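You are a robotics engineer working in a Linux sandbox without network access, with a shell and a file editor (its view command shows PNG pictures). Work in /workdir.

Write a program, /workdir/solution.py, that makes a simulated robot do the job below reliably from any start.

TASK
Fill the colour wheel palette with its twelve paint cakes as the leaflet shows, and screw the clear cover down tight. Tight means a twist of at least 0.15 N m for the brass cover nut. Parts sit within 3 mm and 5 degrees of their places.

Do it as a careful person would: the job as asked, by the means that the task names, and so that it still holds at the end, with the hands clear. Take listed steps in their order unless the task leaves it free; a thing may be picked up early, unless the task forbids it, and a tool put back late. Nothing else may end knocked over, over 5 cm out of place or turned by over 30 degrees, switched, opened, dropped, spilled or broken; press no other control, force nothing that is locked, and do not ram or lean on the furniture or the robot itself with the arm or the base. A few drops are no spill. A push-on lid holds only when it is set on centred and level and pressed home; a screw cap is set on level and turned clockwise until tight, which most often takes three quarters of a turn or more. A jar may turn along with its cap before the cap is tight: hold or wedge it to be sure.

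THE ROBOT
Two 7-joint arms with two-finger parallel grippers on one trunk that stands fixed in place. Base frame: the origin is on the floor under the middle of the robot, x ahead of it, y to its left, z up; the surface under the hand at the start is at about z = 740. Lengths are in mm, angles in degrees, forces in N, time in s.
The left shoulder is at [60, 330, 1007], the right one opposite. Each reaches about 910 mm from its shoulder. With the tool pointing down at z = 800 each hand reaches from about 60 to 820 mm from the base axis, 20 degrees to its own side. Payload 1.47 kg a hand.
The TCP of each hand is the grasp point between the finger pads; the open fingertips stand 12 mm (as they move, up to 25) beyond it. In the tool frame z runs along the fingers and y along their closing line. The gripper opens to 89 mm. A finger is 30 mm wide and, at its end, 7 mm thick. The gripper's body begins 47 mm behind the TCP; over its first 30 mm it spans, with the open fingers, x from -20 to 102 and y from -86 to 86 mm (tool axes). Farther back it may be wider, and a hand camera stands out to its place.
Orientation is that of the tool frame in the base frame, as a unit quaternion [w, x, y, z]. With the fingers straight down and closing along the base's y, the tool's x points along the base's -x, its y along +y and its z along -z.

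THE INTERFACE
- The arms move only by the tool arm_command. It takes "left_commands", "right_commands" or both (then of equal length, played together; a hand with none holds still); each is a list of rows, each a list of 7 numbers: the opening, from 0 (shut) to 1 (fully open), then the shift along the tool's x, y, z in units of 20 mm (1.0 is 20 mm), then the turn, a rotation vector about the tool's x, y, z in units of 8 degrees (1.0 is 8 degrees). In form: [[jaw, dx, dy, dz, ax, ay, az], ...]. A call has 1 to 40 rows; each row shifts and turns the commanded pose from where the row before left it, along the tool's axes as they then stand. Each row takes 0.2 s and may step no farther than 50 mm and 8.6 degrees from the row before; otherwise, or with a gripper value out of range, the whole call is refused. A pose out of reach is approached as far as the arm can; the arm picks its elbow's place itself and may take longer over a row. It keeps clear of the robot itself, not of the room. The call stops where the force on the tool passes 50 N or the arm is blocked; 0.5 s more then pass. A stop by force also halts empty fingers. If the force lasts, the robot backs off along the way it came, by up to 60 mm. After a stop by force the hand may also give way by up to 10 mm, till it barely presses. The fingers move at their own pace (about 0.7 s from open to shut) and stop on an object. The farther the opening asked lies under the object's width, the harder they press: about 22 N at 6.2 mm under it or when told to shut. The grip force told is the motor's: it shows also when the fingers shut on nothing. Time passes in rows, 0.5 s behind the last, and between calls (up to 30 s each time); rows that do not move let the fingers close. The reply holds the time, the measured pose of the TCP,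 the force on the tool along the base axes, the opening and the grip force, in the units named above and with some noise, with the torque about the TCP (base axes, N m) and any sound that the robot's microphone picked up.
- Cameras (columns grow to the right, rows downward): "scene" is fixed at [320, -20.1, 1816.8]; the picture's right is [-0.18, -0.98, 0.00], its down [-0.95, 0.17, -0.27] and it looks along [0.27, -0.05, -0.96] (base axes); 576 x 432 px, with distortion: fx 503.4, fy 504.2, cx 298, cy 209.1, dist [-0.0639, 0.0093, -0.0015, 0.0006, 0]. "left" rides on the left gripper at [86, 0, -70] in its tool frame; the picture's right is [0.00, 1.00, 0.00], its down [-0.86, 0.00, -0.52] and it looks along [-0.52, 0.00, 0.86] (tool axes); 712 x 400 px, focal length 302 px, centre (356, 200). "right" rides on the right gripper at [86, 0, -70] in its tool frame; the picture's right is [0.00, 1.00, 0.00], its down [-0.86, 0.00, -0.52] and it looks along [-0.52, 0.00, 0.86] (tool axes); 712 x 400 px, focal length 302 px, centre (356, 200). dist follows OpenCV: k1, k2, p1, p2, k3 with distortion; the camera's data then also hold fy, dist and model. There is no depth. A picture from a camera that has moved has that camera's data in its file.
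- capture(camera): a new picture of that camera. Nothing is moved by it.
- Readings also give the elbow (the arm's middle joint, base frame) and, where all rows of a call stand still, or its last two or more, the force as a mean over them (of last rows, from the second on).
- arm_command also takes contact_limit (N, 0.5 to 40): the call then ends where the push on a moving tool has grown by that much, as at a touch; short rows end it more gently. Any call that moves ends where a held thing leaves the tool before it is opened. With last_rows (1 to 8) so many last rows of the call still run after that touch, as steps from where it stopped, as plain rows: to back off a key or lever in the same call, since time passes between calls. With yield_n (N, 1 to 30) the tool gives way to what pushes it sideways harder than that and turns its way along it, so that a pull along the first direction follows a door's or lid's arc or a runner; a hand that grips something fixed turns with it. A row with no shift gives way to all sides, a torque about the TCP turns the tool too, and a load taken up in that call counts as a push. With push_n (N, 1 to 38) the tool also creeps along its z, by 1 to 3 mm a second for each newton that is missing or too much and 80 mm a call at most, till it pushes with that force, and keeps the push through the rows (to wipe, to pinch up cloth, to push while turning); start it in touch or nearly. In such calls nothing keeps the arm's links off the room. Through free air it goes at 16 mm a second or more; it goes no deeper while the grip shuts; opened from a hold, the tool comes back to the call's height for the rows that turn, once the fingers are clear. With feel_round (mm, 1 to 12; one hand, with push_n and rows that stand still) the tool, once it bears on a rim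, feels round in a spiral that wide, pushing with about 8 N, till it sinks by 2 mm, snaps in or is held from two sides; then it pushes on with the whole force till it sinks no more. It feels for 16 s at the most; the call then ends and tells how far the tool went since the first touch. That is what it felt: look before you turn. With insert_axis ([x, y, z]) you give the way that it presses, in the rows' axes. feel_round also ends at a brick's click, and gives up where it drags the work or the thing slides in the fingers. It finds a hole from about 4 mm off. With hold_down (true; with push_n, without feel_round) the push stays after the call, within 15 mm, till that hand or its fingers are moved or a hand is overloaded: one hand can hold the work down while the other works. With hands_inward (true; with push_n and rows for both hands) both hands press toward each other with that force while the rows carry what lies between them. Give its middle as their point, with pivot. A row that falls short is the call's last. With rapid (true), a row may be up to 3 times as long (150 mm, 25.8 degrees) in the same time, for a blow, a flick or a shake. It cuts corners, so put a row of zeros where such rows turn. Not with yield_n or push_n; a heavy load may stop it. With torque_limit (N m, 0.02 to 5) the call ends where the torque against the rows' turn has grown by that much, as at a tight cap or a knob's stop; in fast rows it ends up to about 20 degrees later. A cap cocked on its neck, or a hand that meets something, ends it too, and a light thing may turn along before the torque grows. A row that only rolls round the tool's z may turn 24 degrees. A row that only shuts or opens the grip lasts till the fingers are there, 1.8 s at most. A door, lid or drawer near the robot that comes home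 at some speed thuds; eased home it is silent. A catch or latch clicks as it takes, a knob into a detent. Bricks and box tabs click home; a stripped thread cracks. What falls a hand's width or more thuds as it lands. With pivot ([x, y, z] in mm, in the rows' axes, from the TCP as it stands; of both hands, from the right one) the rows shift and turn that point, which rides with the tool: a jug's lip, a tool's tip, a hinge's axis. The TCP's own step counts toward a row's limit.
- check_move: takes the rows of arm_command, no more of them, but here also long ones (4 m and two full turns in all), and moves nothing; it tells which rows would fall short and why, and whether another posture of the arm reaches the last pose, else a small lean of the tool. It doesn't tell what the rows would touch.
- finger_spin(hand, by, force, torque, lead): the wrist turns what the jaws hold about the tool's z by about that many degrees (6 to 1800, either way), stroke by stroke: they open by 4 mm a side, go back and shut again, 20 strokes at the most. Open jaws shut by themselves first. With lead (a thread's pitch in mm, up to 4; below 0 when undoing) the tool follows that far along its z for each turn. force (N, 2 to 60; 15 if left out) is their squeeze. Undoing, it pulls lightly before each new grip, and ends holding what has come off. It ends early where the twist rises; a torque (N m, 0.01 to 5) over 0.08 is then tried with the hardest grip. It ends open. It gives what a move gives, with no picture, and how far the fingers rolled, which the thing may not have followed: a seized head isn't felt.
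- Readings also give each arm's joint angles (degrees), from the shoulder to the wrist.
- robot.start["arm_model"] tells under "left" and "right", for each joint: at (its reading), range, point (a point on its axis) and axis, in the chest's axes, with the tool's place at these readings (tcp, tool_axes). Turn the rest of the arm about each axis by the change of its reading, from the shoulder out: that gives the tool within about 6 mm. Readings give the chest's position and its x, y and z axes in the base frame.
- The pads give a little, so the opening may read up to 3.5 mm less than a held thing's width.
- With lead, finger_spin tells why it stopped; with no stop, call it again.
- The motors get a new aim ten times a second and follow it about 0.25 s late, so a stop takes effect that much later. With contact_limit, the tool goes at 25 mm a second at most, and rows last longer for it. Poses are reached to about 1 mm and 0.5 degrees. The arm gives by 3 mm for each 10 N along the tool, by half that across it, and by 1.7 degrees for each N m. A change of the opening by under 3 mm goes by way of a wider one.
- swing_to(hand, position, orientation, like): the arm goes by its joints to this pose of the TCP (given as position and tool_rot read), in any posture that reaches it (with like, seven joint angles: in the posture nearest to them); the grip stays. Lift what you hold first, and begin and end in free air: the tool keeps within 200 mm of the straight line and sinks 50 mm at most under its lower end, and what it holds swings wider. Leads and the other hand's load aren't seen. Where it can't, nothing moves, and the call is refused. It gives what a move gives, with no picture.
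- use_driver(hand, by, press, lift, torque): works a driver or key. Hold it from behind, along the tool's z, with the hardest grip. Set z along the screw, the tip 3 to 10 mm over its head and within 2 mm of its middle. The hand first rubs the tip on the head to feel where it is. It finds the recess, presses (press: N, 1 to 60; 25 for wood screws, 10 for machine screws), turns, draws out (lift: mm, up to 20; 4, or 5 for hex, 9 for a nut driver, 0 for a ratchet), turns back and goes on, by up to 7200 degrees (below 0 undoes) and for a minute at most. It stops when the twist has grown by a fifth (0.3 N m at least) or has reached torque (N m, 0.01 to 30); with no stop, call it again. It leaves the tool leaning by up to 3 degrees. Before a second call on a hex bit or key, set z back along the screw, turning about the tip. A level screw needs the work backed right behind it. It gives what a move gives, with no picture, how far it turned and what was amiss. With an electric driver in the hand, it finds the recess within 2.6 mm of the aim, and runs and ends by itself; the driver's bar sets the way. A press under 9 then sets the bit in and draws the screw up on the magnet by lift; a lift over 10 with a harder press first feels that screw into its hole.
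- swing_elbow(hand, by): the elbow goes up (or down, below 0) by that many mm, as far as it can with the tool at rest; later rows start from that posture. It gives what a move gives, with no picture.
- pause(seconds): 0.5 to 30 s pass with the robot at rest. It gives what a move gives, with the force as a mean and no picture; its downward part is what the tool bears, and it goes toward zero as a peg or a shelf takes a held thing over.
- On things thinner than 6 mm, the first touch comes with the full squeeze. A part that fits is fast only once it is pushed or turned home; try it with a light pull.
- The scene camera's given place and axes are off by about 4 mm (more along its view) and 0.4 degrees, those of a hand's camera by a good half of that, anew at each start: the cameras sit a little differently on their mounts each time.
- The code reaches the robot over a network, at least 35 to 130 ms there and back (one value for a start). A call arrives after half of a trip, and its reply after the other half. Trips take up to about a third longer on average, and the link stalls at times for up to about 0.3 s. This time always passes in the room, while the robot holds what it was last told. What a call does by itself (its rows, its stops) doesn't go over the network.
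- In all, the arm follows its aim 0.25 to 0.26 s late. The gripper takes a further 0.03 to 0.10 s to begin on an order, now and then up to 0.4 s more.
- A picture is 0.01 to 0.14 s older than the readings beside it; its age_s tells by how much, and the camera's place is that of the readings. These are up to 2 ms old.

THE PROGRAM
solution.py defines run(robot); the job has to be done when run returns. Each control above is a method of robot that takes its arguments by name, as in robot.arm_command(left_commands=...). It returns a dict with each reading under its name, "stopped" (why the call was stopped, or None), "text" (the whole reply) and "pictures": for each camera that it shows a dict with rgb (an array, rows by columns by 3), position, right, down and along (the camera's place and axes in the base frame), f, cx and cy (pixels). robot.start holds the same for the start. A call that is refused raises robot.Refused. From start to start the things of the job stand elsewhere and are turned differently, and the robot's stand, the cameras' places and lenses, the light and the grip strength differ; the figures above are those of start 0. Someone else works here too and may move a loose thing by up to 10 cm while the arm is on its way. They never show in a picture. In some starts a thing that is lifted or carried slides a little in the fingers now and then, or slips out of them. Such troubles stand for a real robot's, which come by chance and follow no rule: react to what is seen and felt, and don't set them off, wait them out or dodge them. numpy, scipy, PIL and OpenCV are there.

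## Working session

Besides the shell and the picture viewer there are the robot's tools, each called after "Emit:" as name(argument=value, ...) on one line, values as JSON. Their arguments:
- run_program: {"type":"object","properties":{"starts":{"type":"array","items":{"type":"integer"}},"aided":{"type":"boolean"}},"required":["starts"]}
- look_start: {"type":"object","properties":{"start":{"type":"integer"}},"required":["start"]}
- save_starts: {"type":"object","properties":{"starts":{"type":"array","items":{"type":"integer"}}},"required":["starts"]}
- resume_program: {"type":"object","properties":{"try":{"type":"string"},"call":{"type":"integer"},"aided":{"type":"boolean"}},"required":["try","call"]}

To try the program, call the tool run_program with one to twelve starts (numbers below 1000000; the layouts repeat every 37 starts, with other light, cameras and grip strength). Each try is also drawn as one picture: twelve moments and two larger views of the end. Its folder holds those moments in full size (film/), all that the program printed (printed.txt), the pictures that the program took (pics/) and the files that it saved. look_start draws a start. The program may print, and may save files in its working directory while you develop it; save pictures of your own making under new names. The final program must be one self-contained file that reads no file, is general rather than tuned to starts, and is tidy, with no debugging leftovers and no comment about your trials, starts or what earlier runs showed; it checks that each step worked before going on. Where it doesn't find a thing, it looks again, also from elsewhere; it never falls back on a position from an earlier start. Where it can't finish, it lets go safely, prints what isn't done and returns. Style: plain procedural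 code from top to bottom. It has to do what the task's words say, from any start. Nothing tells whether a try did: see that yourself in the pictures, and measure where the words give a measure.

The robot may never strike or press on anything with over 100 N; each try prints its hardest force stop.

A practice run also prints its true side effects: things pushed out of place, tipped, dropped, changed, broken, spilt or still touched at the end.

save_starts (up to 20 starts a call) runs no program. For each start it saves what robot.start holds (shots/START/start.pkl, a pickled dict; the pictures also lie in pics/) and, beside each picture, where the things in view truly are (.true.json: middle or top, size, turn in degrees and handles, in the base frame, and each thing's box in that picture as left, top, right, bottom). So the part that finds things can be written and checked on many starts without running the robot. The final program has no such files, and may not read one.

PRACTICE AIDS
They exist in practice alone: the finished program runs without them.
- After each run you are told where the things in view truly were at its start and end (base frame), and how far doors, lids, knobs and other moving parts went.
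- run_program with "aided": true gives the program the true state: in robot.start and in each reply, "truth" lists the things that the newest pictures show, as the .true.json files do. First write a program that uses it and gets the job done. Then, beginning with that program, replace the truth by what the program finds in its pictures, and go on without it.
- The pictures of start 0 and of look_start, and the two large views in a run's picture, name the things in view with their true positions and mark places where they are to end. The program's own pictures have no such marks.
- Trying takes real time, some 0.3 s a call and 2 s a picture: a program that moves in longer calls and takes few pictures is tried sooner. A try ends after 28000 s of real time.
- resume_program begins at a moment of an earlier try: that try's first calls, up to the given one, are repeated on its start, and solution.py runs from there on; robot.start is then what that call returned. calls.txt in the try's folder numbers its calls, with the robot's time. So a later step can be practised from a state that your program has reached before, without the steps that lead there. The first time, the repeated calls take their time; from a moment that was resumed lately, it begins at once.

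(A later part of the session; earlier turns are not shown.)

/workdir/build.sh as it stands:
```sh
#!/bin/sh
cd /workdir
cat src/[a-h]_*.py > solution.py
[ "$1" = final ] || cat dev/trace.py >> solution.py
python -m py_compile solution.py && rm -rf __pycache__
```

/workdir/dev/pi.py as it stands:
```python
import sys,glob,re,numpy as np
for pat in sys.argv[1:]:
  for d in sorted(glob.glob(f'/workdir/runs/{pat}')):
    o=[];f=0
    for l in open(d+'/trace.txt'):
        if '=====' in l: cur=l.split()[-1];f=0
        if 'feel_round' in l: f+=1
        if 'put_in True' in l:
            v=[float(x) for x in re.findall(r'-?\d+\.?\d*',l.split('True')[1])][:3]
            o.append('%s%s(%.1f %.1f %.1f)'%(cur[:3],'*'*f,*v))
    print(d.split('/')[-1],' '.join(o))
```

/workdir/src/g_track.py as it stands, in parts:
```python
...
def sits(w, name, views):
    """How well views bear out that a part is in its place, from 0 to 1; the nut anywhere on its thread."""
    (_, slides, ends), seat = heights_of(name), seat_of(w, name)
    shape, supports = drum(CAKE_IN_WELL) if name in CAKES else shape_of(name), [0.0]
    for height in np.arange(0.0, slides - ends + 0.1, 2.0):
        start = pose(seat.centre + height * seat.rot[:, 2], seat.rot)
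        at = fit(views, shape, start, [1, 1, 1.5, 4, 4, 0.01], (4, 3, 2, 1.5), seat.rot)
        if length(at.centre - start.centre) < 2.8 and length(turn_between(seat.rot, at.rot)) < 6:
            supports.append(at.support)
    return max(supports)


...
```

Emit:
run_program(starts=[8,11,18,25,29,30], aided=true)

```text
start 8: the program ran to its end; ended at 919 s after 521 calls; force stops 0; side effects: none; picture: runs/015_start8/film.png
truly, at the start (base frame, mm): colour wheel palette middle [518.0, -142.0, 780.0], turned 83.0 degrees; yellow paint cake middle [672.0, -21.0, 759.0], turned -5.0 degrees; orange paint cake middle [731.0, 35.0, 759.0], turned 78.0 degrees; red paint cake middle [598.0, 143.0, 759.0], turned 139.0 degrees; pink paint cake middle [601.0, 221.0, 750.0], turned 81.0 degrees; purple paint cake middle [334.0, 77.0, 750.0], turned -4.0 degrees; blue paint cake middle [619.0, 89.0, 759.0], turned -148.0 degrees; teal paint cake middle [425.0, 5.0, 753.0], turned -85.0 degrees; green paint cake middle [720.0, -192.0, 759.0], turned 148.0 degrees; brown paint cake middle [518.0, 242.0, 750.0], turned -90.0 degrees; black paint cake middle [488.0, 138.0, 759.0], turned 40.0 degrees; grey paint cake middle [323.0, -69.0, 750.0], turned -179.0 degrees; white paint cake middle [712.0, -63.0, 759.0], turned 95.0 degrees; clear palette cover middle [643.0, -463.0, 758.0], turned 0.0 degrees; brass cover nut middle [574.0, -334.0, 756.0], turned 27.0 degrees; paint project board middle [610.0, -165.0, 744.0], turned -90.0 degrees
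truly, at the end (base frame, mm): colour wheel palette middle [511.0, -146.0, 780.0], turned 82.0 degrees; yellow paint cake middle [438.0, -136.0, 768.0], turned -17.0 degrees; orange paint cake middle [453.0, -100.0, 768.0], turned 133.0 degrees; red paint cake middle [484.0, -77.0, 768.0], turned 144.0 degrees; pink paint cake middle [522.0, -72.0, 768.0], turned 66.0 degrees; purple paint cake middle [558.0, -87.0, 768.0], turned -59.0 degrees; blue paint cake middle [581.0, -118.0, 768.0], turned 133.0 degrees; teal paint cake middle [586.0, -156.0, 768.0], turned -133.0 degrees; green paint cake middle [570.0, -192.0, 768.0], turned 169.0 degrees; brown paint cake middle [539.0, -215.0, 768.0], turned -105.0 degrees; black paint cake middle [501.0, -220.0, 768.0], turned 18.0 degrees; grey paint cake middle [465.0, -205.0, 768.0], turned 122.0 degrees; white paint cake middle [442.0, -174.0, 768.0], turned -175.0 degrees; clear palette cover middle [511.0, -145.0, 789.0], turned 40.0 degrees; brass cover nut middle [511.0, -146.0, 806.0], turned 21.0 degrees; paint project board middle [610.0, -165.0, 744.0], turned -90.0 degrees
Done.
calls 521 pics 76 cpu 64 elbow (360.5, 4) wall 493

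start 11: the program ran to its end; ended at 952 s after 573 calls; force stops 0; side effects: none; picture: runs/015_start11/film.png
truly, at the start (base frame, mm): colour wheel palette middle [570.0, -115.0, 780.0], turned -90.0 degrees; yellow paint cake middle [318.0, 198.0, 750.0], turned 109.0 degrees; orange paint cake middle [605.0, 78.0, 759.0], turned 2.0 degrees; red paint cake middle [593.0, 235.0, 755.0], turned 160.0 degrees; pink paint cake middle [440.0, 72.0, 755.0], turned -116.0 degrees; purple paint cake middle [656.0, 20.0, 759.0], turned -92.0 degrees; blue paint cake middle [692.0, 209.0, 759.0], turned -104.0 degrees; teal paint cake middle [439.0, -101.0, 754.0], turned -169.0 degrees; green paint cake middle [736.0, -179.0, 759.0], turned -65.0 degrees; brown paint cake middle [531.0, 236.0, 754.0], turned -85.0 degrees; black paint cake middle [739.0, 215.0, 759.0], turned -98.0 degrees; grey paint cake middle [383.0, -97.0, 750.0], turned 164.0 degrees; white paint cake middle [701.0, -68.0, 759.0], turned 100.0 degrees; clear palette cover middle [648.0, -418.0, 758.0], turned 105.0 degrees; brass cover nut middle [498.0, -289.0, 756.0], turned 90.0 degrees; paint project board middle [610.0, -115.0, 744.0], turned -90.0 degrees
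truly, at the end (base frame, mm): colour wheel palette middle [569.0, -117.0, 780.0], turned -91.0 degrees; yellow paint cake middle [643.0, -119.0, 768.0], turned 83.0 degrees; orange paint cake middle [633.0, -156.0, 768.0], turned 31.0 degrees; red paint cake middle [605.0, -183.0, 768.0], turned 109.0 degrees; pink paint cake middle [567.0, -193.0, 768.0], turned -152.0 degrees; purple paint cake middle [530.0, -181.0, 768.0], turned -131.0 degrees; blue paint cake middle [503.0, -153.0, 768.0], turned 171.0 degrees; teal paint cake middle [494.0, -116.0, 768.0], turned 85.0 degrees; green paint cake middle [504.0, -78.0, 768.0], turned -45.0 degrees; brown paint cake middle [533.0, -52.0, 768.0], turned -131.0 degrees; black paint cake middle [570.0, -43.0, 768.0], turned -123.0 degrees; grey paint cake middle [607.0, -54.0, 768.0], turned 113.0 degrees; white paint cake middle [634.0, -81.0, 768.0], turned -160.0 degrees; clear palette cover middle [569.0, -117.0, 789.0], turned 135.0 degrees; brass cover nut middle [569.0, -117.0, 806.0], turned 84.0 degrees
Done.
calls 573 pics 86 cpu 66 elbow (417.8, 64) wall 542

start 18: the program ran to its end; ended at 914 s after 522 calls; force stops 0; side effects: none; picture: runs/015_start18/film.png
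truly, at the start (base frame, mm): colour wheel palette middle [619.0, -146.0, 780.0], turned -179.0 degrees; yellow paint cake middle [707.0, -8.0, 759.0], turned 91.0 degrees; orange paint cake middle [345.0, -6.0, 750.0], turned -68.0 degrees; red paint cake middle [397.0, -35.0, 750.0], turned 144.0 degrees; pink paint cake middle [498.0, 30.0, 759.0], turned -2.0 degrees; purple paint cake middle [433.0, -168.0, 753.0], turned 92.0 degrees; blue paint cake middle [441.0, 213.0, 750.0], turned 81.0 degrees; teal paint cake middle [481.0, -216.0, 759.0], turned -64.0 degrees; green paint cake middle [645.0, 89.0, 759.0], turned 77.0 degrees; brown paint cake middle [663.0, -13.0, 759.0], turned 38.0 degrees; black paint cake middle [331.0, 101.0, 750.0], turned 45.0 degrees; grey paint cake middle [753.0, 202.0, 753.0], turned 1.0 degrees; white paint cake middle [613.0, 14.0, 759.0], turned 24.0 degrees; clear palette cover middle [517.0, -400.0, 758.0], turned -108.0 degrees; brass cover nut middle [348.0, -194.0, 747.0], turned -163.0 degrees; paint project board middle [610.0, -165.0, 744.0], turned -90.0 degrees
truly, at the end (base frame, mm): colour wheel palette middle [619.0, -146.0, 780.0], turned -179.0 degrees; yellow paint cake middle [620.0, -221.0, 768.0], turned 67.0 degrees; orange paint cake middle [583.0, -212.0, 768.0], turned -110.0 degrees; red paint cake middle [555.0, -185.0, 768.0], turned 63.0 degrees; pink paint cake middle [544.0, -147.0, 768.0], turned 58.0 degrees; purple paint cake middle [554.0, -110.0, 768.0], turned -7.0 degrees; blue paint cake middle [581.0, -82.0, 768.0], turned 96.0 degrees; teal paint cake middle [618.0, -71.0, 768.0], turned -64.0 degrees; green paint cake middle [656.0, -80.0, 768.0], turned 31.0 degrees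; brown paint cake middle [684.0, -107.0, 768.0], turned -22.0 degrees; black paint cake middle [694.0, -145.0, 768.0], turned -61.0 degrees; grey paint cake middle [684.0, -183.0, 768.0], turned 11.0 degrees; white paint cake middle [658.0, -210.0, 768.0], turned 23.0 degrees; clear palette cover middle [619.0, -146.0, 789.0], turned -78.0 degrees; brass cover nut middle [619.0, -146.0, 806.0], turned 170.0 degrees; paint project board middle [610.0, -165.0, 744.0], turned -90.0 degrees
Done.
calls 522 pics 79 cpu 73 elbow (356.0, 5) wall 494

start 25: the program ran to its end; ended at 968 s after 540 calls; force stops 0; side effects: none; picture: runs/015_start25/film.png
truly, at the start (base frame, mm): colour wheel palette middle [570.0, -165.0, 780.0], turned -90.0 degrees; yellow paint cake middle [550.0, 172.0, 759.0], turned -21.0 degrees; orange paint cake middle [439.0, 62.0, 754.0], turned 98.0 degrees; red paint cake middle [706.0, -143.0, 759.0], turned -39.0 degrees; pink paint cake middle [688.0, 25.0, 759.0], turned -61.0 degrees; purple paint cake middle [620.0, -21.0, 759.0], turned 78.0 degrees; blue paint cake middle [736.0, 111.0, 759.0], turned 169.0 degrees; teal paint cake middle [758.0, -49.0, 759.0], turned 83.0 degrees; green paint cake middle [597.0, 143.0, 759.0], turned -54.0 degrees; brown paint cake middle [690.0, 147.0, 759.0], turned -84.0 degrees; black paint cake middle [419.0, 156.0, 753.0], turned 88.0 degrees; grey paint cake middle [422.0, 10.0, 753.0], turned -91.0 degrees; white paint cake middle [375.0, -105.0, 750.0], turned 133.0 degrees; clear palette cover middle [585.0, -452.0, 758.0], turned 78.0 degrees; brass cover nut middle [385.0, -157.0, 747.0], turned 97.0 degrees; paint project board middle [610.0, -165.0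, 744.0], turned -90.0 degrees
truly, at the end (base frame, mm): colour wheel palette middle [569.0, -168.0, 780.0], turned -89.0 degrees; yellow paint cake middle [644.0, -166.0, 768.0], turned -45.0 degrees; orange paint cake middle [635.0, -203.0, 768.0], turned -22.0 degrees; red paint cake middle [608.0, -232.0, 768.0], turned -17.0 degrees; pink paint cake middle [571.0, -242.0, 768.0], turned -74.0 degrees; purple paint cake middle [533.0, -234.0, 768.0], turned 39.0 degrees; blue paint cake middle [505.0, -207.0, 768.0], turned 98.0 degrees; teal paint cake middle [494.0, -170.0, 768.0], turned 46.0 degrees; green paint cake middle [503.0, -132.0, 768.0], turned -21.0 degrees; brown paint cake middle [530.0, -104.0, 768.0], turned -70.0 degrees; black paint cake middle [568.0, -93.0, 768.0], turned 117.0 degrees; grey paint cake middle [606.0, -102.0, 768.0], turned -110.0 degrees; white paint cake middle [633.0, -129.0, 768.0], turned -177.0 degrees; clear palette cover middle [570.0, -168.0, 789.0], turned 108.0 degrees; brass cover nut middle [569.0, -168.0, 806.0], turned 63.0 degrees; paint project board middle [610.0, -165.0, 744.0], turned -90.0 degrees
Done.
calls 540 pics 79 cpu 76 elbow (359.4, 4) wall 493

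start 29: the program ran to its end; ended at 952 s after 560 calls; force stops 0; side effects: none; picture: runs/015_start29/film.png
truly, at the start (base frame, mm): colour wheel palette middle [396.0, -89.0, 777.0], turned -104.0 degrees; yellow paint cake middle [567.0, 70.0, 759.0], turned -62.0 degrees; orange paint cake middle [645.0, 81.0, 759.0], turned 75.0 degrees; red paint cake middle [604.0, 186.0, 754.0], turned 83.0 degrees; pink paint cake middle [715.0, 82.0, 759.0], turned -95.0 degrees; purple paint cake middle [527.0, 120.0, 759.0], turned -15.0 degrees; blue paint cake middle [582.0, -128.0, 759.0], turned -44.0 degrees; teal paint cake middle [362.0, 121.0, 750.0], turned -131.0 degrees; green paint cake middle [760.0, 86.0, 759.0], turned 34.0 degrees; brown paint cake middle [748.0, -12.0, 759.0], turned 32.0 degrees; black paint cake middle [493.0, 265.0, 750.0], turned -8.0 degrees; grey paint cake middle [742.0, 154.0, 759.0], turned 98.0 degrees; white paint cake middle [732.0, -225.0, 759.0], turned -108.0 degrees; clear palette cover middle [610.0, -476.0, 758.0], turned 11.0 degrees; brass cover nut middle [361.0, -250.0, 747.0], turned -102.0 degrees; paint project board middle [610.0, -165.0, 744.0], turned -90.0 degrees
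truly, at the end (base frame, mm): colour wheel palette middle [395.0, -91.0, 777.0], turned -105.0 degrees; yellow paint cake middle [468.0, -110.0, 769.0], turned -82.0 degrees; orange paint cake middle [448.0, -144.0, 768.0], turned 109.0 degrees; red paint cake middle [415.0, -163.0, 766.0], turned 10.0 degrees; pink paint cake middle [376.0, -163.0, 764.0], turned 51.0 degrees; purple paint cake middle [343.0, -144.0, 761.0], turned 53.0 degrees; blue paint cake middle [323.0, -110.0, 760.0], turned 55.0 degrees; teal paint cake middle [323.0, -72.0, 760.0], turned -82.0 degrees; green paint cake middle [342.0, -38.0, 761.0], turned 36.0 degrees; brown paint cake middle [376.0, -19.0, 763.0], turned -152.0 degrees; black paint cake middle [415.0, -18.0, 766.0], turned -44.0 degrees; grey paint cake middle [448.0, -37.0, 768.0], turned 44.0 degrees; white paint cake middle [467.0, -71.0, 769.0], turned -47.0 degrees; clear palette cover middle [394.0, -90.0, 786.0], turned 71.0 degrees; brass cover nut middle [393.0, -91.0, 803.0], turned -98.0 degrees; paint project board middle [610.0, -165.0, 744.0], turned -90.0 degrees
Done.
calls 560 pics 85 cpu 77 elbow (363.1, 5) wall 492

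start 30: the program ran to its end; ended at 920 s after 533 calls; force stops 0; side effects: none; picture: runs/015_start30/film.png
truly, at the start (base frame, mm): colour wheel palette middle [570.0, -165.0, 780.0], turned -90.0 degrees; yellow paint cake middle [573.0, 80.0, 759.0], turned 11.0 degrees; orange paint cake middle [402.0, 95.0, 750.0], turned 47.0 degrees; red paint cake middle [437.0, -199.0, 750.0], turned -26.0 degrees; pink paint cake middle [427.0, -28.0, 753.0], turned 94.0 degrees; purple paint cake middle [539.0, 7.0, 759.0], turned 81.0 degrees; blue paint cake middle [659.0, 219.0, 750.0], turned -48.0 degrees; teal paint cake middle [344.0, 12.0, 750.0], turned 14.0 degrees; green paint cake middle [499.0, 201.0, 753.0], turned -178.0 degrees; brown paint cake middle [390.0, -81.0, 750.0], turned 125.0 degrees; black paint cake middle [725.0, 125.0, 759.0], turned 106.0 degrees; grey paint cake middle [704.0, -119.0, 759.0], turned -161.0 degrees; white paint cake middle [635.0, 8.0, 759.0], turned -137.0 degrees; clear palette cover middle [636.0, -442.0, 758.0], turned 72.0 degrees; brass cover nut middle [442.0, -298.0, 751.0], turned 54.0 degrees; paint project board middle [610.0, -165.0, 744.0], turned -90.0 degrees
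truly, at the end (base frame, mm): colour wheel palette middle [571.0, -166.0, 780.0], turned -90.0 degrees; yellow paint cake middle [646.0, -166.0, 768.0], turned -18.0 degrees; orange paint cake middle [636.0, -203.0, 768.0], turned 78.0 degrees; red paint cake middle [609.0, -231.0, 768.0], turned -6.0 degrees; pink paint cake middle [571.0, -241.0, 768.0], turned 74.0 degrees; purple paint cake middle [534.0, -231.0, 768.0], turned 31.0 degrees; blue paint cake middle [506.0, -204.0, 768.0], turned -123.0 degrees; teal paint cake middle [496.0, -166.0, 768.0], turned 65.0 degrees; green paint cake middle [506.0, -128.0, 768.0], turned 116.0 degrees; brown paint cake middle [533.0, -102.0, 768.0], turned 125.0 degrees; black paint cake middle [570.0, -91.0, 768.0], turned 101.0 degrees; grey paint cake middle [608.0, -101.0, 768.0], turned 169.0 degrees; white paint cake middle [636.0, -129.0, 768.0], turned 133.0 degrees; clear palette cover middle [571.0, -165.0, 789.0], turned 102.0 degrees; brass cover nut middle [571.0, -166.0, 806.0], turned 25.0 degrees; paint project board middle [610.0, -165.0, 744.0], turned -90.0 degrees
Done.
calls 533 pics 79 cpu 77 elbow (361.9, 5) wall 494
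```

```bash
cd /workdir; python dev/sum.py '015_*' | cut -c1-190; python dev/pi.py '015_*' | sed 's/([^)]*)//g'
```

```text
## 015_start11 Done. | calls 573 pics 86 cpu 66 elbow (417.8, 64) wall 542 |  feel 5 setdown 6
  yellow c61 inspect #13 False [318.7 196. 750. ] t0>-27 s0.12 true [392. 185. 750.] t0
  yellow c61 search yellow (array([319. , 198.5, 750. ]),) from #14
  yellow c71 search -> [392.3 185.2 750. ] t0>0 s0.74 true [392. 185. 750.] t0
  yellow c71 take None
  red c146 inspect #27 True [593.7 236.3 754. ] t24>93 s0.73 true [593. 235. 755.] t32
  red c152 in_hand #28 -> [-0.9 0. 21.8] lean 32.2 sup 0.26 true [-0.7 0.5 20.5] t32 was [0.9, -0.0, 21.8, 24.0]
  pink c192 take None
  brown c366 inspect #56 True [531.1 235.1 755.1] t42>91 s0.67 true [531. 237. 754.] t28
  brown c373 in_hand #57 -> [ 1.6 0. 21.6] lean 27.7 sup 0.33 true [ 1.2 0.1 21.4] t28 was [0.3, -0.0, 20.5, 42.0]
## 015_start18 Done. | calls 522 pics 79 cpu 73 elbow (356.0, 5) wall 494 |  feel 2 setdown 5
  orange c84 inspect #16 False [347.1 -4.7 750. ] t0>-146 s0.13 true [348. 71. 750.] t0
  orange c84 search orange (array([344.8, -5.7, 750. ]),) from #17
  orange c92 search -> [348.7 72.1 750. ] t0>0 s0.73 true [348. 71. 750.] t0
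  orange c92 take None
## 015_start25 Done. | calls 540 pics 79 cpu 76 elbow (359.4, 4) wall 493 |  feel 2 setdown 5
  cover c485 inspect #73 True [ 583.1 -451.5 755.9] t1>21 s0.81 true [ 585. -452. 758.] t0
  nut c528 ! finger_spin {'hand': 'right', 'by': 720, 'torque': 0.07, 'lead': 1.0} [ 568.5 -167.1 831.4] 41.6 569.0
## 015_start29 Done. | calls 560 pics 85 cpu 77 elbow (363.1, 5) wall 492 |  feel 1 setdown 5
  red c121 in_hand #21 -> [-2. -0. 22.1] lean 30.2 sup 0.26 true [-2.2 0.1 22.2] t30 was [-1.1, -0.0, 22.2, 24.0]
  brown c345 sits brown n2 0.00 off [-1.1 0.4 1.6] tilt 6.3 sup 0.70 true [376. -17. 763.] t4
  brown c345 check_seat False
  brown c345 search brown (array([387.8, -12.2, 859.8]), True) from #52
  brown c353 search -> [375.7 -17.9 762.4] t0>0 s0.64 true [376. -17. 763.] t4 [14s]
  white c483 sits white n1 0.46 off [-0.4 0.5 0.8] tilt 2.3 sup 0.46 true [469. -71. 769.] t4
## 015_start30 Done. | calls 533 pics 79 cpu 77 elbow (361.9, 5) wall 494 |  feel 2 setdown 6
## 015_start8 Done. | calls 521 pics 76 cpu 64 elbow (360.5, 4) wall 493 |  feel 7 setdown 5
015_start11 yel ora red* pin* pur blu* tea gre* bro bla gre whi cov nut*
015_start18 yel ora red pin pur* blu tea gre bro bla gre whi cov nut*
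015_start25 yel ora red pin pur blu tea* gre bro bla gre whi cov* nut
015_start29 yel ora red pin pur blu tea gre bro bla gre* whi cov nut
015_start30 yel ora red pin pur blu tea* gre bro* bla gre whi cov nut
015_start8 yel ora* red pin pur blu* tea gre* bro* bla gre* whi* cov nut*
```

View /workdir/runs/015_start29/film.png

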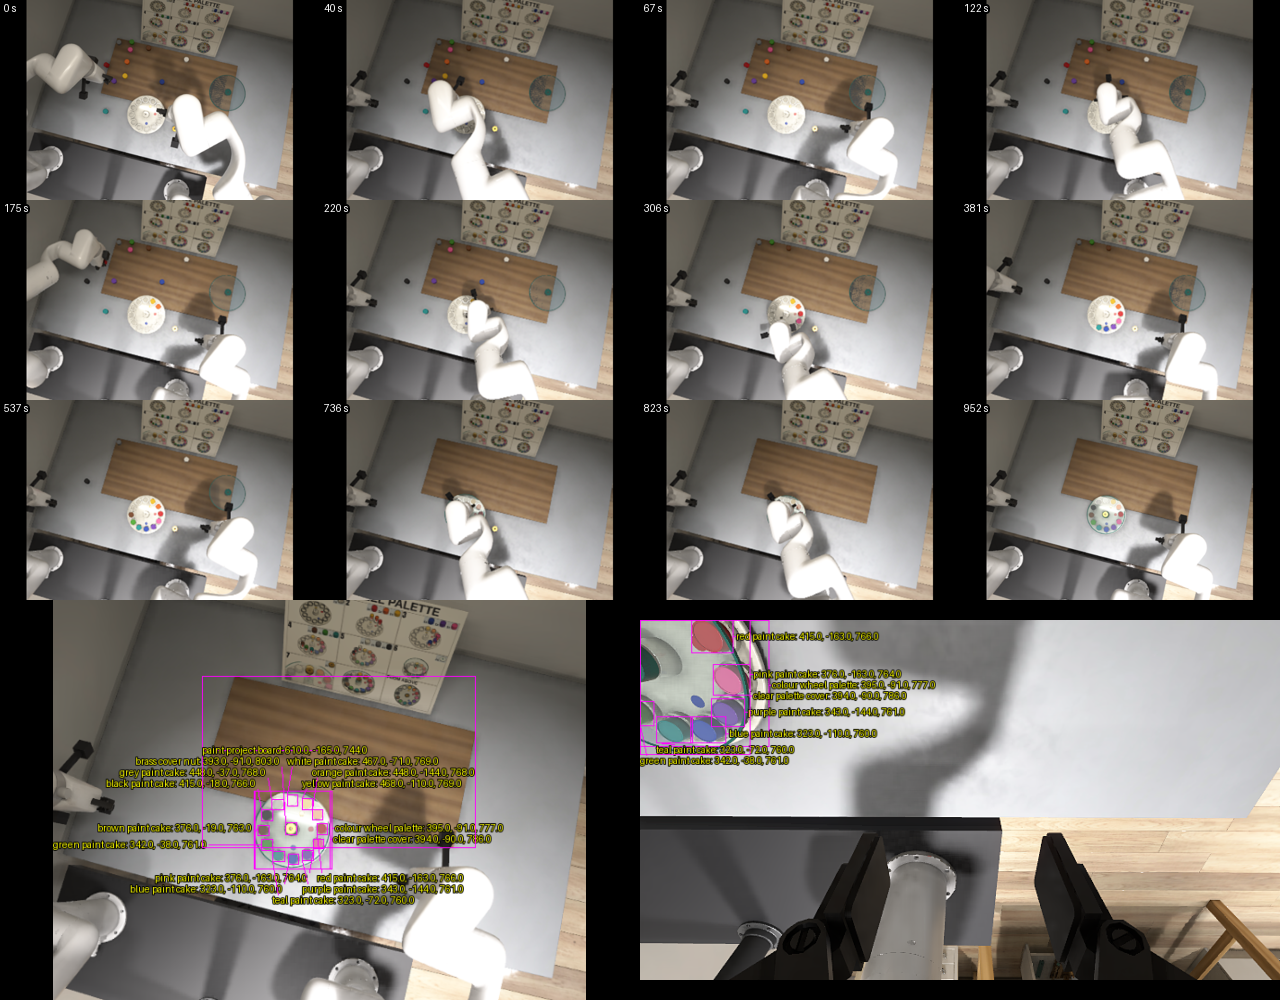

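```bash
cd /workdir && sed -i 's/length(turn_between(seat.rot, at.rot)) < 6:/length(turn_between(seat.rot, at.rot)) < 9:/' src/g_track.py && ./build.sh
```

```text
(no output)
```

Emit:
run_program(starts=[39,40,42,43,44,47,49,50,57,70], aided=true)

```text
start 39: the program ran to its end; ended at 957 s after 576 calls; force stops 0; side effects: none; picture: runs/016_start39/film.png
truly, at the start (base frame, mm): colour wheel palette middle [600.0, -144.0, 780.0], turned 172.0 degrees; yellow paint cake middle [705.0, 165.0, 759.0], turned 120.0 degrees; orange paint cake middle [399.0, 18.0, 750.0], turned -118.0 degrees; red paint cake middle [424.0, 171.0, 753.0], turned -92.0 degrees; pink paint cake middle [346.0, -146.0, 750.0], turned -17.0 degrees; purple paint cake middle [634.0, 171.0, 759.0], turned 13.0 degrees; blue paint cake middle [642.0, 104.0, 759.0], turned 175.0 degrees; teal paint cake middle [644.0, 56.0, 759.0], turned 164.0 degrees; green paint cake middle [420.0, -181.0, 750.0], turned 168.0 degrees; brown paint cake middle [560.0, 270.0, 750.0], turned 152.0 degrees; black paint cake middle [523.0, 172.0, 759.0], turned -179.0 degrees; grey paint cake middle [765.0, 89.0, 759.0], turned 13.0 degrees; white paint cake middle [711.0, 67.0, 759.0], turned -180.0 degrees; clear palette cover middle [630.0, -456.0, 758.0], turned 77.0 degrees; brass cover nut middle [535.0, -298.0, 756.0], turned 77.0 degrees; paint project board middle [610.0, -165.0, 744.0], turned -90.0 degrees
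truly, at the end (base frame, mm): colour wheel palette middle [600.0, -145.0, 780.0], turned 172.0 degrees; yellow paint cake middle [590.0, -219.0, 768.0], turned 96.0 degrees; orange paint cake middle [554.0, -204.0, 768.0], turned 172.0 degrees; red paint cake middle [531.0, -173.0, 768.0], turned 173.0 degrees; pink paint cake middle [526.0, -135.0, 768.0], turned 43.0 degrees; purple paint cake middle [541.0, -99.0, 768.0], turned 48.0 degrees; blue paint cake middle [573.0, -76.0, 768.0], turned 153.0 degrees; teal paint cake middle [611.0, -71.0, 768.0], turned 144.0 degrees; green paint cake middle [647.0, -86.0, 768.0], turned 137.0 degrees; brown paint cake middle [670.0, -117.0, 768.0], turned 66.0 degrees; black paint cake middle [675.0, -156.0, 768.0], turned 76.0 degrees; grey paint cake middle [660.0, -191.0, 768.0], turned 59.0 degrees; white paint cake middle [628.0, -214.0, 768.0], turned 164.0 degrees; clear palette cover middle [600.0, -145.0, 789.0], turned 107.0 degrees; brass cover nut middle [600.0, -145.0, 806.0], turned 60.0 degrees; paint project board middle [610.0, -165.0, 744.0], turned -90.0 degrees
Done.
calls 576 pics 84 cpu 75 elbow (366.6, 1) wall 493

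start 40: the program ran to its end; ended at 912 s after 526 calls; force stops 0; side effects: none; picture: runs/016_start40/film.png
truly, at the start (base frame, mm): colour wheel palette middle [570.0, -165.0, 780.0], turned -90.0 degrees; yellow paint cake middle [439.0, -84.0, 754.0], turned 97.0 degrees; orange paint cake middle [756.0, -29.0, 759.0], turned -28.0 degrees; red paint cake middle [671.0, 228.0, 750.0], turned 42.0 degrees; pink paint cake middle [596.0, -15.0, 759.0], turned -7.0 degrees; purple paint cake middle [698.0, 102.0, 759.0], turned -121.0 degrees; blue paint cake middle [797.0, 136.0, 753.0], turned -88.0 degrees; teal paint cake middle [347.0, 77.0, 750.0], turned 38.0 degrees; green paint cake middle [558.0, 63.0, 759.0], turned 68.0 degrees; brown paint cake middle [720.0, 174.0, 759.0], turned 142.0 degrees; black paint cake middle [627.0, 57.0, 759.0], turned -56.0 degrees; grey paint cake middle [380.0, -114.0, 750.0], turned 139.0 degrees; white paint cake middle [497.0, 170.0, 759.0], turned -17.0 degrees; clear palette cover middle [513.0, -431.0, 758.0], turned 88.0 degrees; brass cover nut middle [709.0, -263.0, 756.0], turned 12.0 degrees; paint project board middle [610.0, -165.0, 744.0], turned -90.0 degrees
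truly, at the end (base frame, mm): colour wheel palette middle [570.0, -172.0, 780.0], turned -88.0 degrees; yellow paint cake middle [645.0, -169.0, 768.0], turned 46.0 degrees; orange paint cake middle [636.0, -207.0, 768.0], turned 20.0 degrees; red paint cake middle [610.0, -235.0, 768.0], turned 49.0 degrees; pink paint cake middle [573.0, -246.0, 768.0], turned -25.0 degrees; purple paint cake middle [534.0, -238.0, 768.0], turned 175.0 degrees; blue paint cake middle [506.0, -212.0, 768.0], turned -65.0 degrees; teal paint cake middle [494.0, -174.0, 768.0], turned -63.0 degrees; green paint cake middle [503.0, -137.0, 768.0], turned 99.0 degrees; brown paint cake middle [530.0, -109.0, 768.0], turned 147.0 degrees; black paint cake middle [567.0, -97.0, 768.0], turned -76.0 degrees; grey paint cake middle [605.0, -106.0, 768.0], turned 99.0 degrees; white paint cake middle [633.0, -132.0, 768.0], turned 78.0 degrees; clear palette cover middle [571.0, -172.0, 789.0], turned 119.0 degrees; brass cover nut middle [570.0, -172.0, 806.0], turned -1.0 degrees; paint project board middle [610.0, -165.0, 744.0], turned -90.0 degrees
Done.
calls 526 pics 82 cpu 64 elbow (360.3, 4) wall 493

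start 42: the program ran to its end; ended at 946 s after 528 calls; force stops 0; side effects: none; picture: runs/016_start42/film.png
truly, at the start (base frame, mm): colour wheel palette middle [625.0, -160.0, 780.0], turned 4.0 degrees; yellow paint cake middle [360.0, -206.0, 750.0], turned 81.0 degrees; orange paint cake middle [650.0, 17.0, 759.0], turned 157.0 degrees; red paint cake middle [622.0, 126.0, 759.0], turned -158.0 degrees; pink paint cake middle [517.0, 166.0, 759.0], turned 94.0 degrees; purple paint cake middle [376.0, -22.0, 750.0], turned -117.0 degrees; blue paint cake middle [745.0, 81.0, 759.0], turned -147.0 degrees; teal paint cake middle [348.0, 83.0, 750.0], turned 137.0 degrees; green paint cake middle [590.0, 187.0, 754.0], turned -8.0 degrees; brown paint cake middle [698.0, 172.0, 759.0], turned 28.0 degrees; black paint cake middle [718.0, -7.0, 759.0], turned 121.0 degrees; grey paint cake middle [632.0, 245.0, 750.0], turned -61.0 degrees; white paint cake middle [363.0, -141.0, 750.0], turned 102.0 degrees; clear palette cover middle [611.0, -463.0, 758.0], turned -141.0 degrees; brass cover nut middle [560.0, 29.0, 756.0], turned -159.0 degrees; paint project board middle [610.0, -165.0, 744.0], turned -90.0 degrees
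truly, at the end (base frame, mm): colour wheel palette middle [624.0, -163.0, 780.0], turned 5.0 degrees; yellow paint cake middle [617.0, -88.0, 768.0], turned 92.0 degrees; orange paint cake middle [656.0, -95.0, 768.0], turned 118.0 degrees; red paint cake middle [685.0, -120.0, 768.0], turned 136.0 degrees; pink paint cake middle [699.0, -156.0, 768.0], turned 9.0 degrees; purple paint cake middle [691.0, -194.0, 768.0], turned -87.0 degrees; blue paint cake middle [666.0, -224.0, 768.0], turned -98.0 degrees; teal paint cake middle [630.0, -237.0, 768.0], turned 111.0 degrees; green paint cake middle [592.0, -230.0, 768.0], turned -65.0 degrees; brown paint cake middle [562.0, -206.0, 768.0], turned -37.0 degrees; black paint cake middle [549.0, -170.0, 768.0], turned 36.0 degrees; grey paint cake middle [555.0, -131.0, 768.0], turned -26.0 degrees; white paint cake middle [581.0, -101.0, 768.0], turned 102.0 degrees; clear palette cover middle [624.0, -163.0, 789.0], turned -112.0 degrees; brass cover nut middle [624.0, -163.0, 806.0], turned 146.0 degrees; paint project board middle [610.0, -165.0, 744.0], turned -90.0 degrees
Done.
calls 528 pics 78 cpu 60 elbow (360.0, 4) wall 494

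start 43: the program ran to its end; ended at 820 s after 473 calls; force stops 0; side effects: none; picture: runs/016_start43/film.png
truly, at the start (base frame, mm): colour wheel palette middle [611.0, -148.0, 780.0], turned -1.0 degrees; yellow paint cake middle [626.0, 2.0, 759.0], turned 102.0 degrees; orange paint cake middle [473.0, 51.0, 759.0], turned 47.0 degrees; red paint cake middle [406.0, -207.0, 750.0], turned 90.0 degrees; pink paint cake middle [440.0, -10.0, 754.0], turned 12.0 degrees; purple paint cake middle [450.0, 234.0, 750.0], turned 136.0 degrees; blue paint cake middle [315.0, -19.0, 750.0], turned -109.0 degrees; teal paint cake middle [667.0, 104.0, 759.0], turned 115.0 degrees; green paint cake middle [650.0, 246.0, 750.0], turned -78.0 degrees; brown paint cake middle [751.0, -73.0, 759.0], turned 83.0 degrees; black paint cake middle [504.0, 238.0, 750.0], turned 136.0 degrees; grey paint cake middle [377.0, -84.0, 750.0], turned 100.0 degrees; white paint cake middle [595.0, 257.0, 750.0], turned 66.0 degrees; clear palette cover middle [537.0, -453.0, 758.0], turned -79.0 degrees; brass cover nut middle [460.0, -179.0, 756.0], turned 41.0 degrees; paint project board middle [610.0, -165.0, 744.0], turned -90.0 degrees
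truly, at the end (base frame, mm): colour wheel palette middle [610.0, -149.0, 780.0], turned -1.0 degrees; yellow paint cake middle [612.0, -75.0, 768.0], turned 91.0 degrees; orange paint cake middle [649.0, -85.0, 768.0], turned -3.0 degrees; red paint cake middle [676.0, -114.0, 768.0], turned 29.0 degrees; pink paint cake middle [685.0, -151.0, 768.0], turned -78.0 degrees; purple paint cake middle [674.0, -188.0, 768.0], turned 171.0 degrees; blue paint cake middle [645.0, -215.0, 768.0], turned -119.0 degrees; teal paint cake middle [608.0, -224.0, 768.0], turned 110.0 degrees; green paint cake middle [570.0, -213.0, 768.0], turned -123.0 degrees; brown paint cake middle [544.0, -185.0, 768.0], turned -5.0 degrees; black paint cake middle [535.0, -147.0, 768.0], turned 31.0 degrees; grey paint cake middle [546.0, -110.0, 768.0], turned 131.0 degrees; white paint cake middle [575.0, -83.0, 768.0], turned 61.0 degrees; clear palette cover middle [610.0, -149.0, 789.0], turned -49.0 degrees; brass cover nut middle [610.0, -149.0, 806.0], turned 15.0 degrees; paint project board middle [610.0, -165.0, 744.0], turned -90.0 degrees
Done.
calls 473 pics 73 cpu 55 elbow (360.3, 4) wall 492

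start 44: the program ran to its end; ended at 946 s after 555 calls; force stops 0; side effects: none; picture: runs/016_start44/film.png
truly, at the start (base frame, mm): colour wheel palette middle [570.0, -165.0, 780.0], turned -90.0 degrees; yellow paint cake middle [740.0, 76.0, 759.0], turned -85.0 degrees; orange paint cake middle [548.0, 188.0, 750.0], turned 118.0 degrees; red paint cake middle [538.0, 74.0, 759.0], turned -40.0 degrees; pink paint cake middle [678.0, 45.0, 759.0], turned 90.0 degrees; purple paint cake middle [392.0, -25.0, 750.0], turned -52.0 degrees; blue paint cake middle [468.0, 249.0, 750.0], turned -174.0 degrees; teal paint cake middle [746.0, 21.0, 759.0], turned -33.0 degrees; green paint cake middle [416.0, -163.0, 750.0], turned 11.0 degrees; brown paint cake middle [666.0, 215.0, 750.0], turned -175.0 degrees; black paint cake middle [571.0, 122.0, 759.0], turned -23.0 degrees; grey paint cake middle [290.0, 120.0, 750.0], turned 138.0 degrees; white paint cake middle [725.0, -31.0, 759.0], turned 101.0 degrees; clear palette cover middle [638.0, -464.0, 758.0], turned 167.0 degrees; brass cover nut middle [731.0, -88.0, 756.0], turned 9.0 degrees; paint project board middle [610.0, -165.0, 744.0], turned -90.0 degrees
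truly, at the end (base frame, mm): colour wheel palette middle [569.0, -168.0, 780.0], turned -89.0 degrees; yellow paint cake middle [644.0, -167.0, 768.0], turned -97.0 degrees; orange paint cake middle [634.0, -205.0, 768.0], turned 156.0 degrees; red paint cake middle [607.0, -232.0, 768.0], turned -40.0 degrees; pink paint cake middle [570.0, -243.0, 768.0], turned 65.0 degrees; purple paint cake middle [532.0, -234.0, 768.0], turned -100.0 degrees; blue paint cake middle [505.0, -206.0, 768.0], turned 112.0 degrees; teal paint cake middle [494.0, -170.0, 768.0], turned 32.0 degrees; green paint cake middle [504.0, -132.0, 768.0], turned 51.0 degrees; brown paint cake middle [531.0, -104.0, 768.0], turned -174.0 degrees; black paint cake middle [568.0, -93.0, 768.0], turned -38.0 degrees; grey paint cake middle [605.0, -103.0, 768.0], turned 93.0 degrees; white paint cake middle [633.0, -130.0, 768.0], turned 29.0 degrees; clear palette cover middle [570.0, -168.0, 789.0], turned -163.0 degrees; brass cover nut middle [569.0, -168.0, 806.0], turned -31.0 degrees; paint project board middle [610.0, -165.0, 744.0], turned -90.0 degrees
Done.
calls 555 pics 85 cpu 60 elbow (362.7, 1) wall 493

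start 47: the program ran to its end; ended at 1052 s after 644 calls; force stops 0; side effects: none; picture: runs/016_start47/film.png
truly, at the start (base frame, mm): colour wheel palette middle [605.0, -42.0, 780.0], turned 85.0 degrees; yellow paint cake middle [490.0, 101.0, 755.0], turned 52.0 degrees; orange paint cake middle [663.0, 353.0, 750.0], turned 171.0 degrees; red paint cake middle [794.0, 11.0, 759.0], turned -131.0 degrees; pink paint cake middle [446.0, 236.0, 750.0], turned 51.0 degrees; purple paint cake middle [525.0, 161.0, 759.0], turned 27.0 degrees; blue paint cake middle [759.0, 256.0, 759.0], turned -132.0 degrees; teal paint cake middle [414.0, 290.0, 750.0], turned -34.0 degrees; green paint cake middle [613.0, 346.0, 750.0], turned -154.0 degrees; brown paint cake middle [631.0, 143.0, 759.0], turned 1.0 degrees; black paint cake middle [783.0, 191.0, 759.0], turned 18.0 degrees; grey paint cake middle [467.0, -160.0, 750.0], turned -12.0 degrees; white paint cake middle [587.0, 234.0, 759.0], turned -112.0 degrees; clear palette cover middle [655.0, -396.0, 758.0], turned 55.0 degrees; brass cover nut middle [397.0, -146.0, 747.0], turned -67.0 degrees; paint project board middle [660.0, -65.0, 744.0], turned -90.0 degrees
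truly, at the end (base frame, mm): colour wheel palette middle [603.0, -45.0, 780.0], turned 86.0 degrees; yellow paint cake middle [528.0, -40.0, 768.0], turned 26.0 degrees; orange paint cake middle [541.0, -4.0, 768.0], turned -169.0 degrees; red paint cake middle [570.0, 22.0, 768.0], turned -75.0 degrees; pink paint cake middle [608.0, 29.0, 768.0], turned 26.0 degrees; purple paint cake middle [645.0, 17.0, 768.0], turned -18.0 degrees; blue paint cake middle [670.0, -13.0, 768.0], turned 134.0 degrees; teal paint cake middle [678.0, -51.0, 768.0], turned 11.0 degrees; green paint cake middle [665.0, -87.0, 768.0], turned -133.0 degrees; brown paint cake middle [635.0, -113.0, 768.0], turned -4.0 degrees; black paint cake middle [597.0, -120.0, 768.0], turned 0.0 degrees; grey paint cake middle [561.0, -107.0, 768.0], turned -42.0 degrees; white paint cake middle [536.0, -78.0, 768.0], turned 144.0 degrees; clear palette cover middle [604.0, -45.0, 789.0], turned 77.0 degrees; brass cover nut middle [603.0, -45.0, 806.0], turned -93.0 degrees
Done.
calls 644 pics 95 cpu 70 elbow (495.9, 1) wall 594

start 49: the program ran to its end; ended at 985 s after 609 calls; force stops 0; side effects: none; picture: runs/016_start49/film.png
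truly, at the start (base frame, mm): colour wheel palette middle [671.0, -138.0, 780.0], turned -94.0 degrees; yellow paint cake middle [796.0, 239.0, 754.0], turned 5.0 degrees; orange paint cake middle [806.0, 143.0, 759.0], turned -105.0 degrees; red paint cake middle [415.0, 112.0, 750.0], turned 97.0 degrees; pink paint cake middle [527.0, -33.0, 759.0], turned 132.0 degrees; purple paint cake middle [719.0, 160.0, 759.0], turned 152.0 degrees; blue paint cake middle [592.0, 239.0, 754.0], turned 147.0 degrees; teal paint cake middle [443.0, -139.0, 750.0], turned 9.0 degrees; green paint cake middle [446.0, -72.0, 750.0], turned -93.0 degrees; brown paint cake middle [723.0, 111.0, 759.0], turned -16.0 degrees; black paint cake middle [539.0, -109.0, 759.0], turned -88.0 degrees; grey paint cake middle [645.0, 57.0, 759.0], turned -18.0 degrees; white paint cake middle [392.0, -6.0, 750.0], turned 177.0 degrees; clear palette cover middle [665.0, -404.0, 758.0], turned 171.0 degrees; brass cover nut middle [504.0, 55.0, 756.0], turned 151.0 degrees
truly, at the end (base frame, mm): colour wheel palette middle [659.0, -140.0, 780.0], turned -94.0 degrees; yellow paint cake middle [734.0, -145.0, 768.0], turned -41.0 degrees; orange paint cake middle [721.0, -182.0, 768.0], turned -51.0 degrees; red paint cake middle [692.0, -207.0, 768.0], turned 97.0 degrees; pink paint cake middle [655.0, -215.0, 768.0], turned 112.0 degrees; purple paint cake middle [617.0, -202.0, 768.0], turned 117.0 degrees; blue paint cake middle [592.0, -173.0, 768.0], turned 11.0 degrees; teal paint cake middle [585.0, -136.0, 768.0], turned 76.0 degrees; green paint cake middle [596.0, -99.0, 768.0], turned -63.0 degrees; brown paint cake middle [626.0, -73.0, 768.0], turned -12.0 degrees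; black paint cake middle [664.0, -66.0, 768.0], turned -88.0 degrees; grey paint cake middle [701.0, -78.0, 768.0], turned -58.0 degrees; white paint cake middle [726.0, -107.0, 768.0], turned 75.0 degrees; clear palette cover middle [659.0, -140.0, 789.0], turned -169.0 degrees; brass cover nut middle [659.0, -140.0, 806.0], turned 105.0 degrees
Done.
calls 609 pics 86 cpu 61 elbow (367.3, 1) wall 543

start 50: the program ran to its end; ended at 828 s after 491 calls; force stops 0; side effects: none; picture: runs/016_start50/film.png
truly, at the start (base frame, mm): colour wheel palette middle [639.0, -160.0, 780.0], turned -16.0 degrees; yellow paint cake middle [641.0, 223.0, 750.0], turned 57.0 degrees; orange paint cake middle [510.0, 135.0, 759.0], turned -76.0 degrees; red paint cake middle [410.0, -198.0, 750.0], turned -26.0 degrees; pink paint cake middle [631.0, 13.0, 759.0], turned 114.0 degrees; purple paint cake middle [612.0, 172.0, 759.0], turned 174.0 degrees; blue paint cake middle [342.0, -81.0, 750.0], turned 82.0 degrees; teal paint cake middle [534.0, 72.0, 759.0], turned 127.0 degrees; green paint cake middle [729.0, 65.0, 759.0], turned 130.0 degrees; brown paint cake middle [759.0, 160.0, 759.0], turned -120.0 degrees; black paint cake middle [582.0, 111.0, 759.0], turned 44.0 degrees; grey paint cake middle [412.0, -23.0, 750.0], turned 76.0 degrees; white paint cake middle [644.0, 67.0, 759.0], turned 75.0 degrees; clear palette cover middle [541.0, -433.0, 758.0], turned 41.0 degrees; brass cover nut middle [470.0, -254.0, 756.0], turned -147.0 degrees; paint project board middle [610.0, -165.0, 744.0], turned -90.0 degrees
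truly, at the end (base frame, mm): colour wheel palette middle [634.0, -164.0, 780.0], turned -16.0 degrees; yellow paint cake middle [655.0, -91.0, 768.0], turned 33.0 degrees; orange paint cake middle [688.0, -111.0, 768.0], turned -121.0 degrees; red paint cake middle [707.0, -145.0, 768.0], turned -96.0 degrees; pink paint cake middle [707.0, -184.0, 768.0], turned 164.0 degrees; purple paint cake middle [687.0, -217.0, 768.0], turned 176.0 degrees; blue paint cake middle [653.0, -236.0, 768.0], turned 63.0 degrees; teal paint cake middle [614.0, -236.0, 768.0], turned 88.0 degrees; green paint cake middle [580.0, -216.0, 768.0], turned 56.0 degrees; brown paint cake middle [561.0, -182.0, 768.0], turned 158.0 degrees; black paint cake middle [562.0, -143.0, 768.0], turned 85.0 degrees; grey paint cake middle [582.0, -110.0, 768.0], turned 87.0 degrees; white paint cake middle [616.0, -91.0, 768.0], turned 59.0 degrees; clear palette cover middle [635.0, -163.0, 789.0], turned 71.0 degrees; brass cover nut middle [634.0, -164.0, 806.0], turned -160.0 degrees; paint project board middle [610.0, -165.0, 744.0], turned -90.0 degrees
Done.
calls 491 pics 71 cpu 52 elbow (361.7, 1) wall 493

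start 57: the program ran to its end; ended at 837 s after 471 calls; force stops 0; side effects: none; picture: runs/016_start57/film.png
truly, at the start (base frame, mm): colour wheel palette middle [686.0, -184.0, 780.0], turned 89.0 degrees; yellow paint cake middle [650.0, 0.0, 759.0], turned -73.0 degrees; orange paint cake middle [541.0, -239.0, 759.0], turned 38.0 degrees; red paint cake middle [511.0, -173.0, 759.0], turned 173.0 degrees; pink paint cake middle [418.0, 70.0, 750.0], turned 126.0 degrees; purple paint cake middle [418.0, -247.0, 750.0], turned 5.0 degrees; blue paint cake middle [432.0, 207.0, 750.0], turned -22.0 degrees; teal paint cake middle [466.0, -32.0, 750.0], turned 155.0 degrees; green paint cake middle [325.0, 22.0, 750.0], turned 19.0 degrees; brown paint cake middle [552.0, -107.0, 759.0], turned -39.0 degrees; black paint cake middle [711.0, -9.0, 759.0], turned 113.0 degrees; grey paint cake middle [783.0, -12.0, 759.0], turned 63.0 degrees; white paint cake middle [467.0, -93.0, 750.0], turned 163.0 degrees; clear palette cover middle [646.0, -456.0, 758.0], turned 59.0 degrees; brass cover nut middle [403.0, -97.0, 747.0], turned 10.0 degrees; paint project board middle [660.0, -165.0, 744.0], turned -90.0 degrees
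truly, at the end (base frame, mm): colour wheel palette middle [668.0, -190.0, 780.0], turned 89.0 degrees; yellow paint cake middle [594.0, -189.0, 768.0], turned -83.0 degrees; orange paint cake middle [604.0, -152.0, 768.0], turned 97.0 degrees; red paint cake middle [632.0, -125.0, 768.0], turned -168.0 degrees; pink paint cake middle [670.0, -115.0, 768.0], turned 27.0 degrees; purple paint cake middle [707.0, -126.0, 768.0], turned -14.0 degrees; blue paint cake middle [734.0, -154.0, 768.0], turned -87.0 degrees; teal paint cake middle [743.0, -191.0, 768.0], turned -145.0 degrees; green paint cake middle [733.0, -229.0, 768.0], turned 40.0 degrees; brown paint cake middle [705.0, -255.0, 768.0], turned -20.0 degrees; black paint cake middle [667.0, -265.0, 768.0], turned 99.0 degrees; grey paint cake middle [630.0, -254.0, 768.0], turned -16.0 degrees; white paint cake middle [602.0, -227.0, 768.0], turned 74.0 degrees; clear palette cover middle [668.0, -190.0, 789.0], turned 89.0 degrees; brass cover nut middle [668.0, -190.0, 806.0], turned -37.0 degrees
Done.
calls 471 pics 71 cpu 53 elbow (359.8, 4) wall 493

start 70: the program ran to its end; ended at 1084 s after 639 calls; force stops 0; side effects: none; picture: runs/016_start70/film.png
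truly, at the start (base frame, mm): colour wheel palette middle [570.0, 35.0, 780.0], turned -90.0 degrees; yellow paint cake middle [420.0, -78.0, 750.0], turned -149.0 degrees; orange paint cake middle [559.0, 445.0, 750.0], turned -36.0 degrees; red paint cake middle [639.0, -106.0, 759.0], turned 129.0 degrees; pink paint cake middle [705.0, 158.0, 759.0], turned -88.0 degrees; purple paint cake middle [335.0, 283.0, 750.0], turned -16.0 degrees; blue paint cake middle [758.0, 121.0, 759.0], turned -46.0 degrees; teal paint cake middle [372.0, 78.0, 750.0], turned 179.0 degrees; green paint cake middle [347.0, 354.0, 750.0], turned -82.0 degrees; brown paint cake middle [453.0, 193.0, 759.0], turned 168.0 degrees; black paint cake middle [736.0, 288.0, 759.0], turned -30.0 degrees; grey paint cake middle [626.0, 432.0, 750.0], turned 3.0 degrees; white paint cake middle [719.0, 57.0, 759.0], turned -43.0 degrees; clear palette cover middle [582.0, -260.0, 758.0], turned 102.0 degrees; brass cover nut middle [509.0, 202.0, 756.0], turned 169.0 degrees; paint project board middle [610.0, 35.0, 744.0], turned -90.0 degrees
truly, at the end (base frame, mm): colour wheel palette middle [567.0, 29.0, 780.0], turned -90.0 degrees; yellow paint cake middle [642.0, 29.0, 768.0], turned -158.0 degrees; orange paint cake middle [631.0, -9.0, 768.0], turned 0.0 degrees; red paint cake middle [603.0, -36.0, 768.0], turned 150.0 degrees; pink paint cake middle [566.0, -46.0, 768.0], turned -103.0 degrees; purple paint cake middle [529.0, -36.0, 768.0], turned -70.0 degrees; blue paint cake middle [502.0, -9.0, 768.0], turned -106.0 degrees; teal paint cake middle [492.0, 29.0, 768.0], turned -136.0 degrees; green paint cake middle [502.0, 67.0, 768.0], turned -63.0 degrees; brown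 paint cake middle [530.0, 94.0, 768.0], turned 164.0 degrees; black paint cake middle [567.0, 104.0, 768.0], turned -60.0 degrees; grey paint cake middle [605.0, 94.0, 768.0], turned -52.0 degrees; white paint cake middle [632.0, 66.0, 768.0], turned 40.0 degrees; clear palette cover middle [567.0, 29.0, 789.0], turned 133.0 degrees; brass cover nut middle [567.0, 29.0, 806.0], turned 129.0 degrees
Done.
calls 639 pics 92 cpu 65 elbow (496.4, 1) wall 694
```

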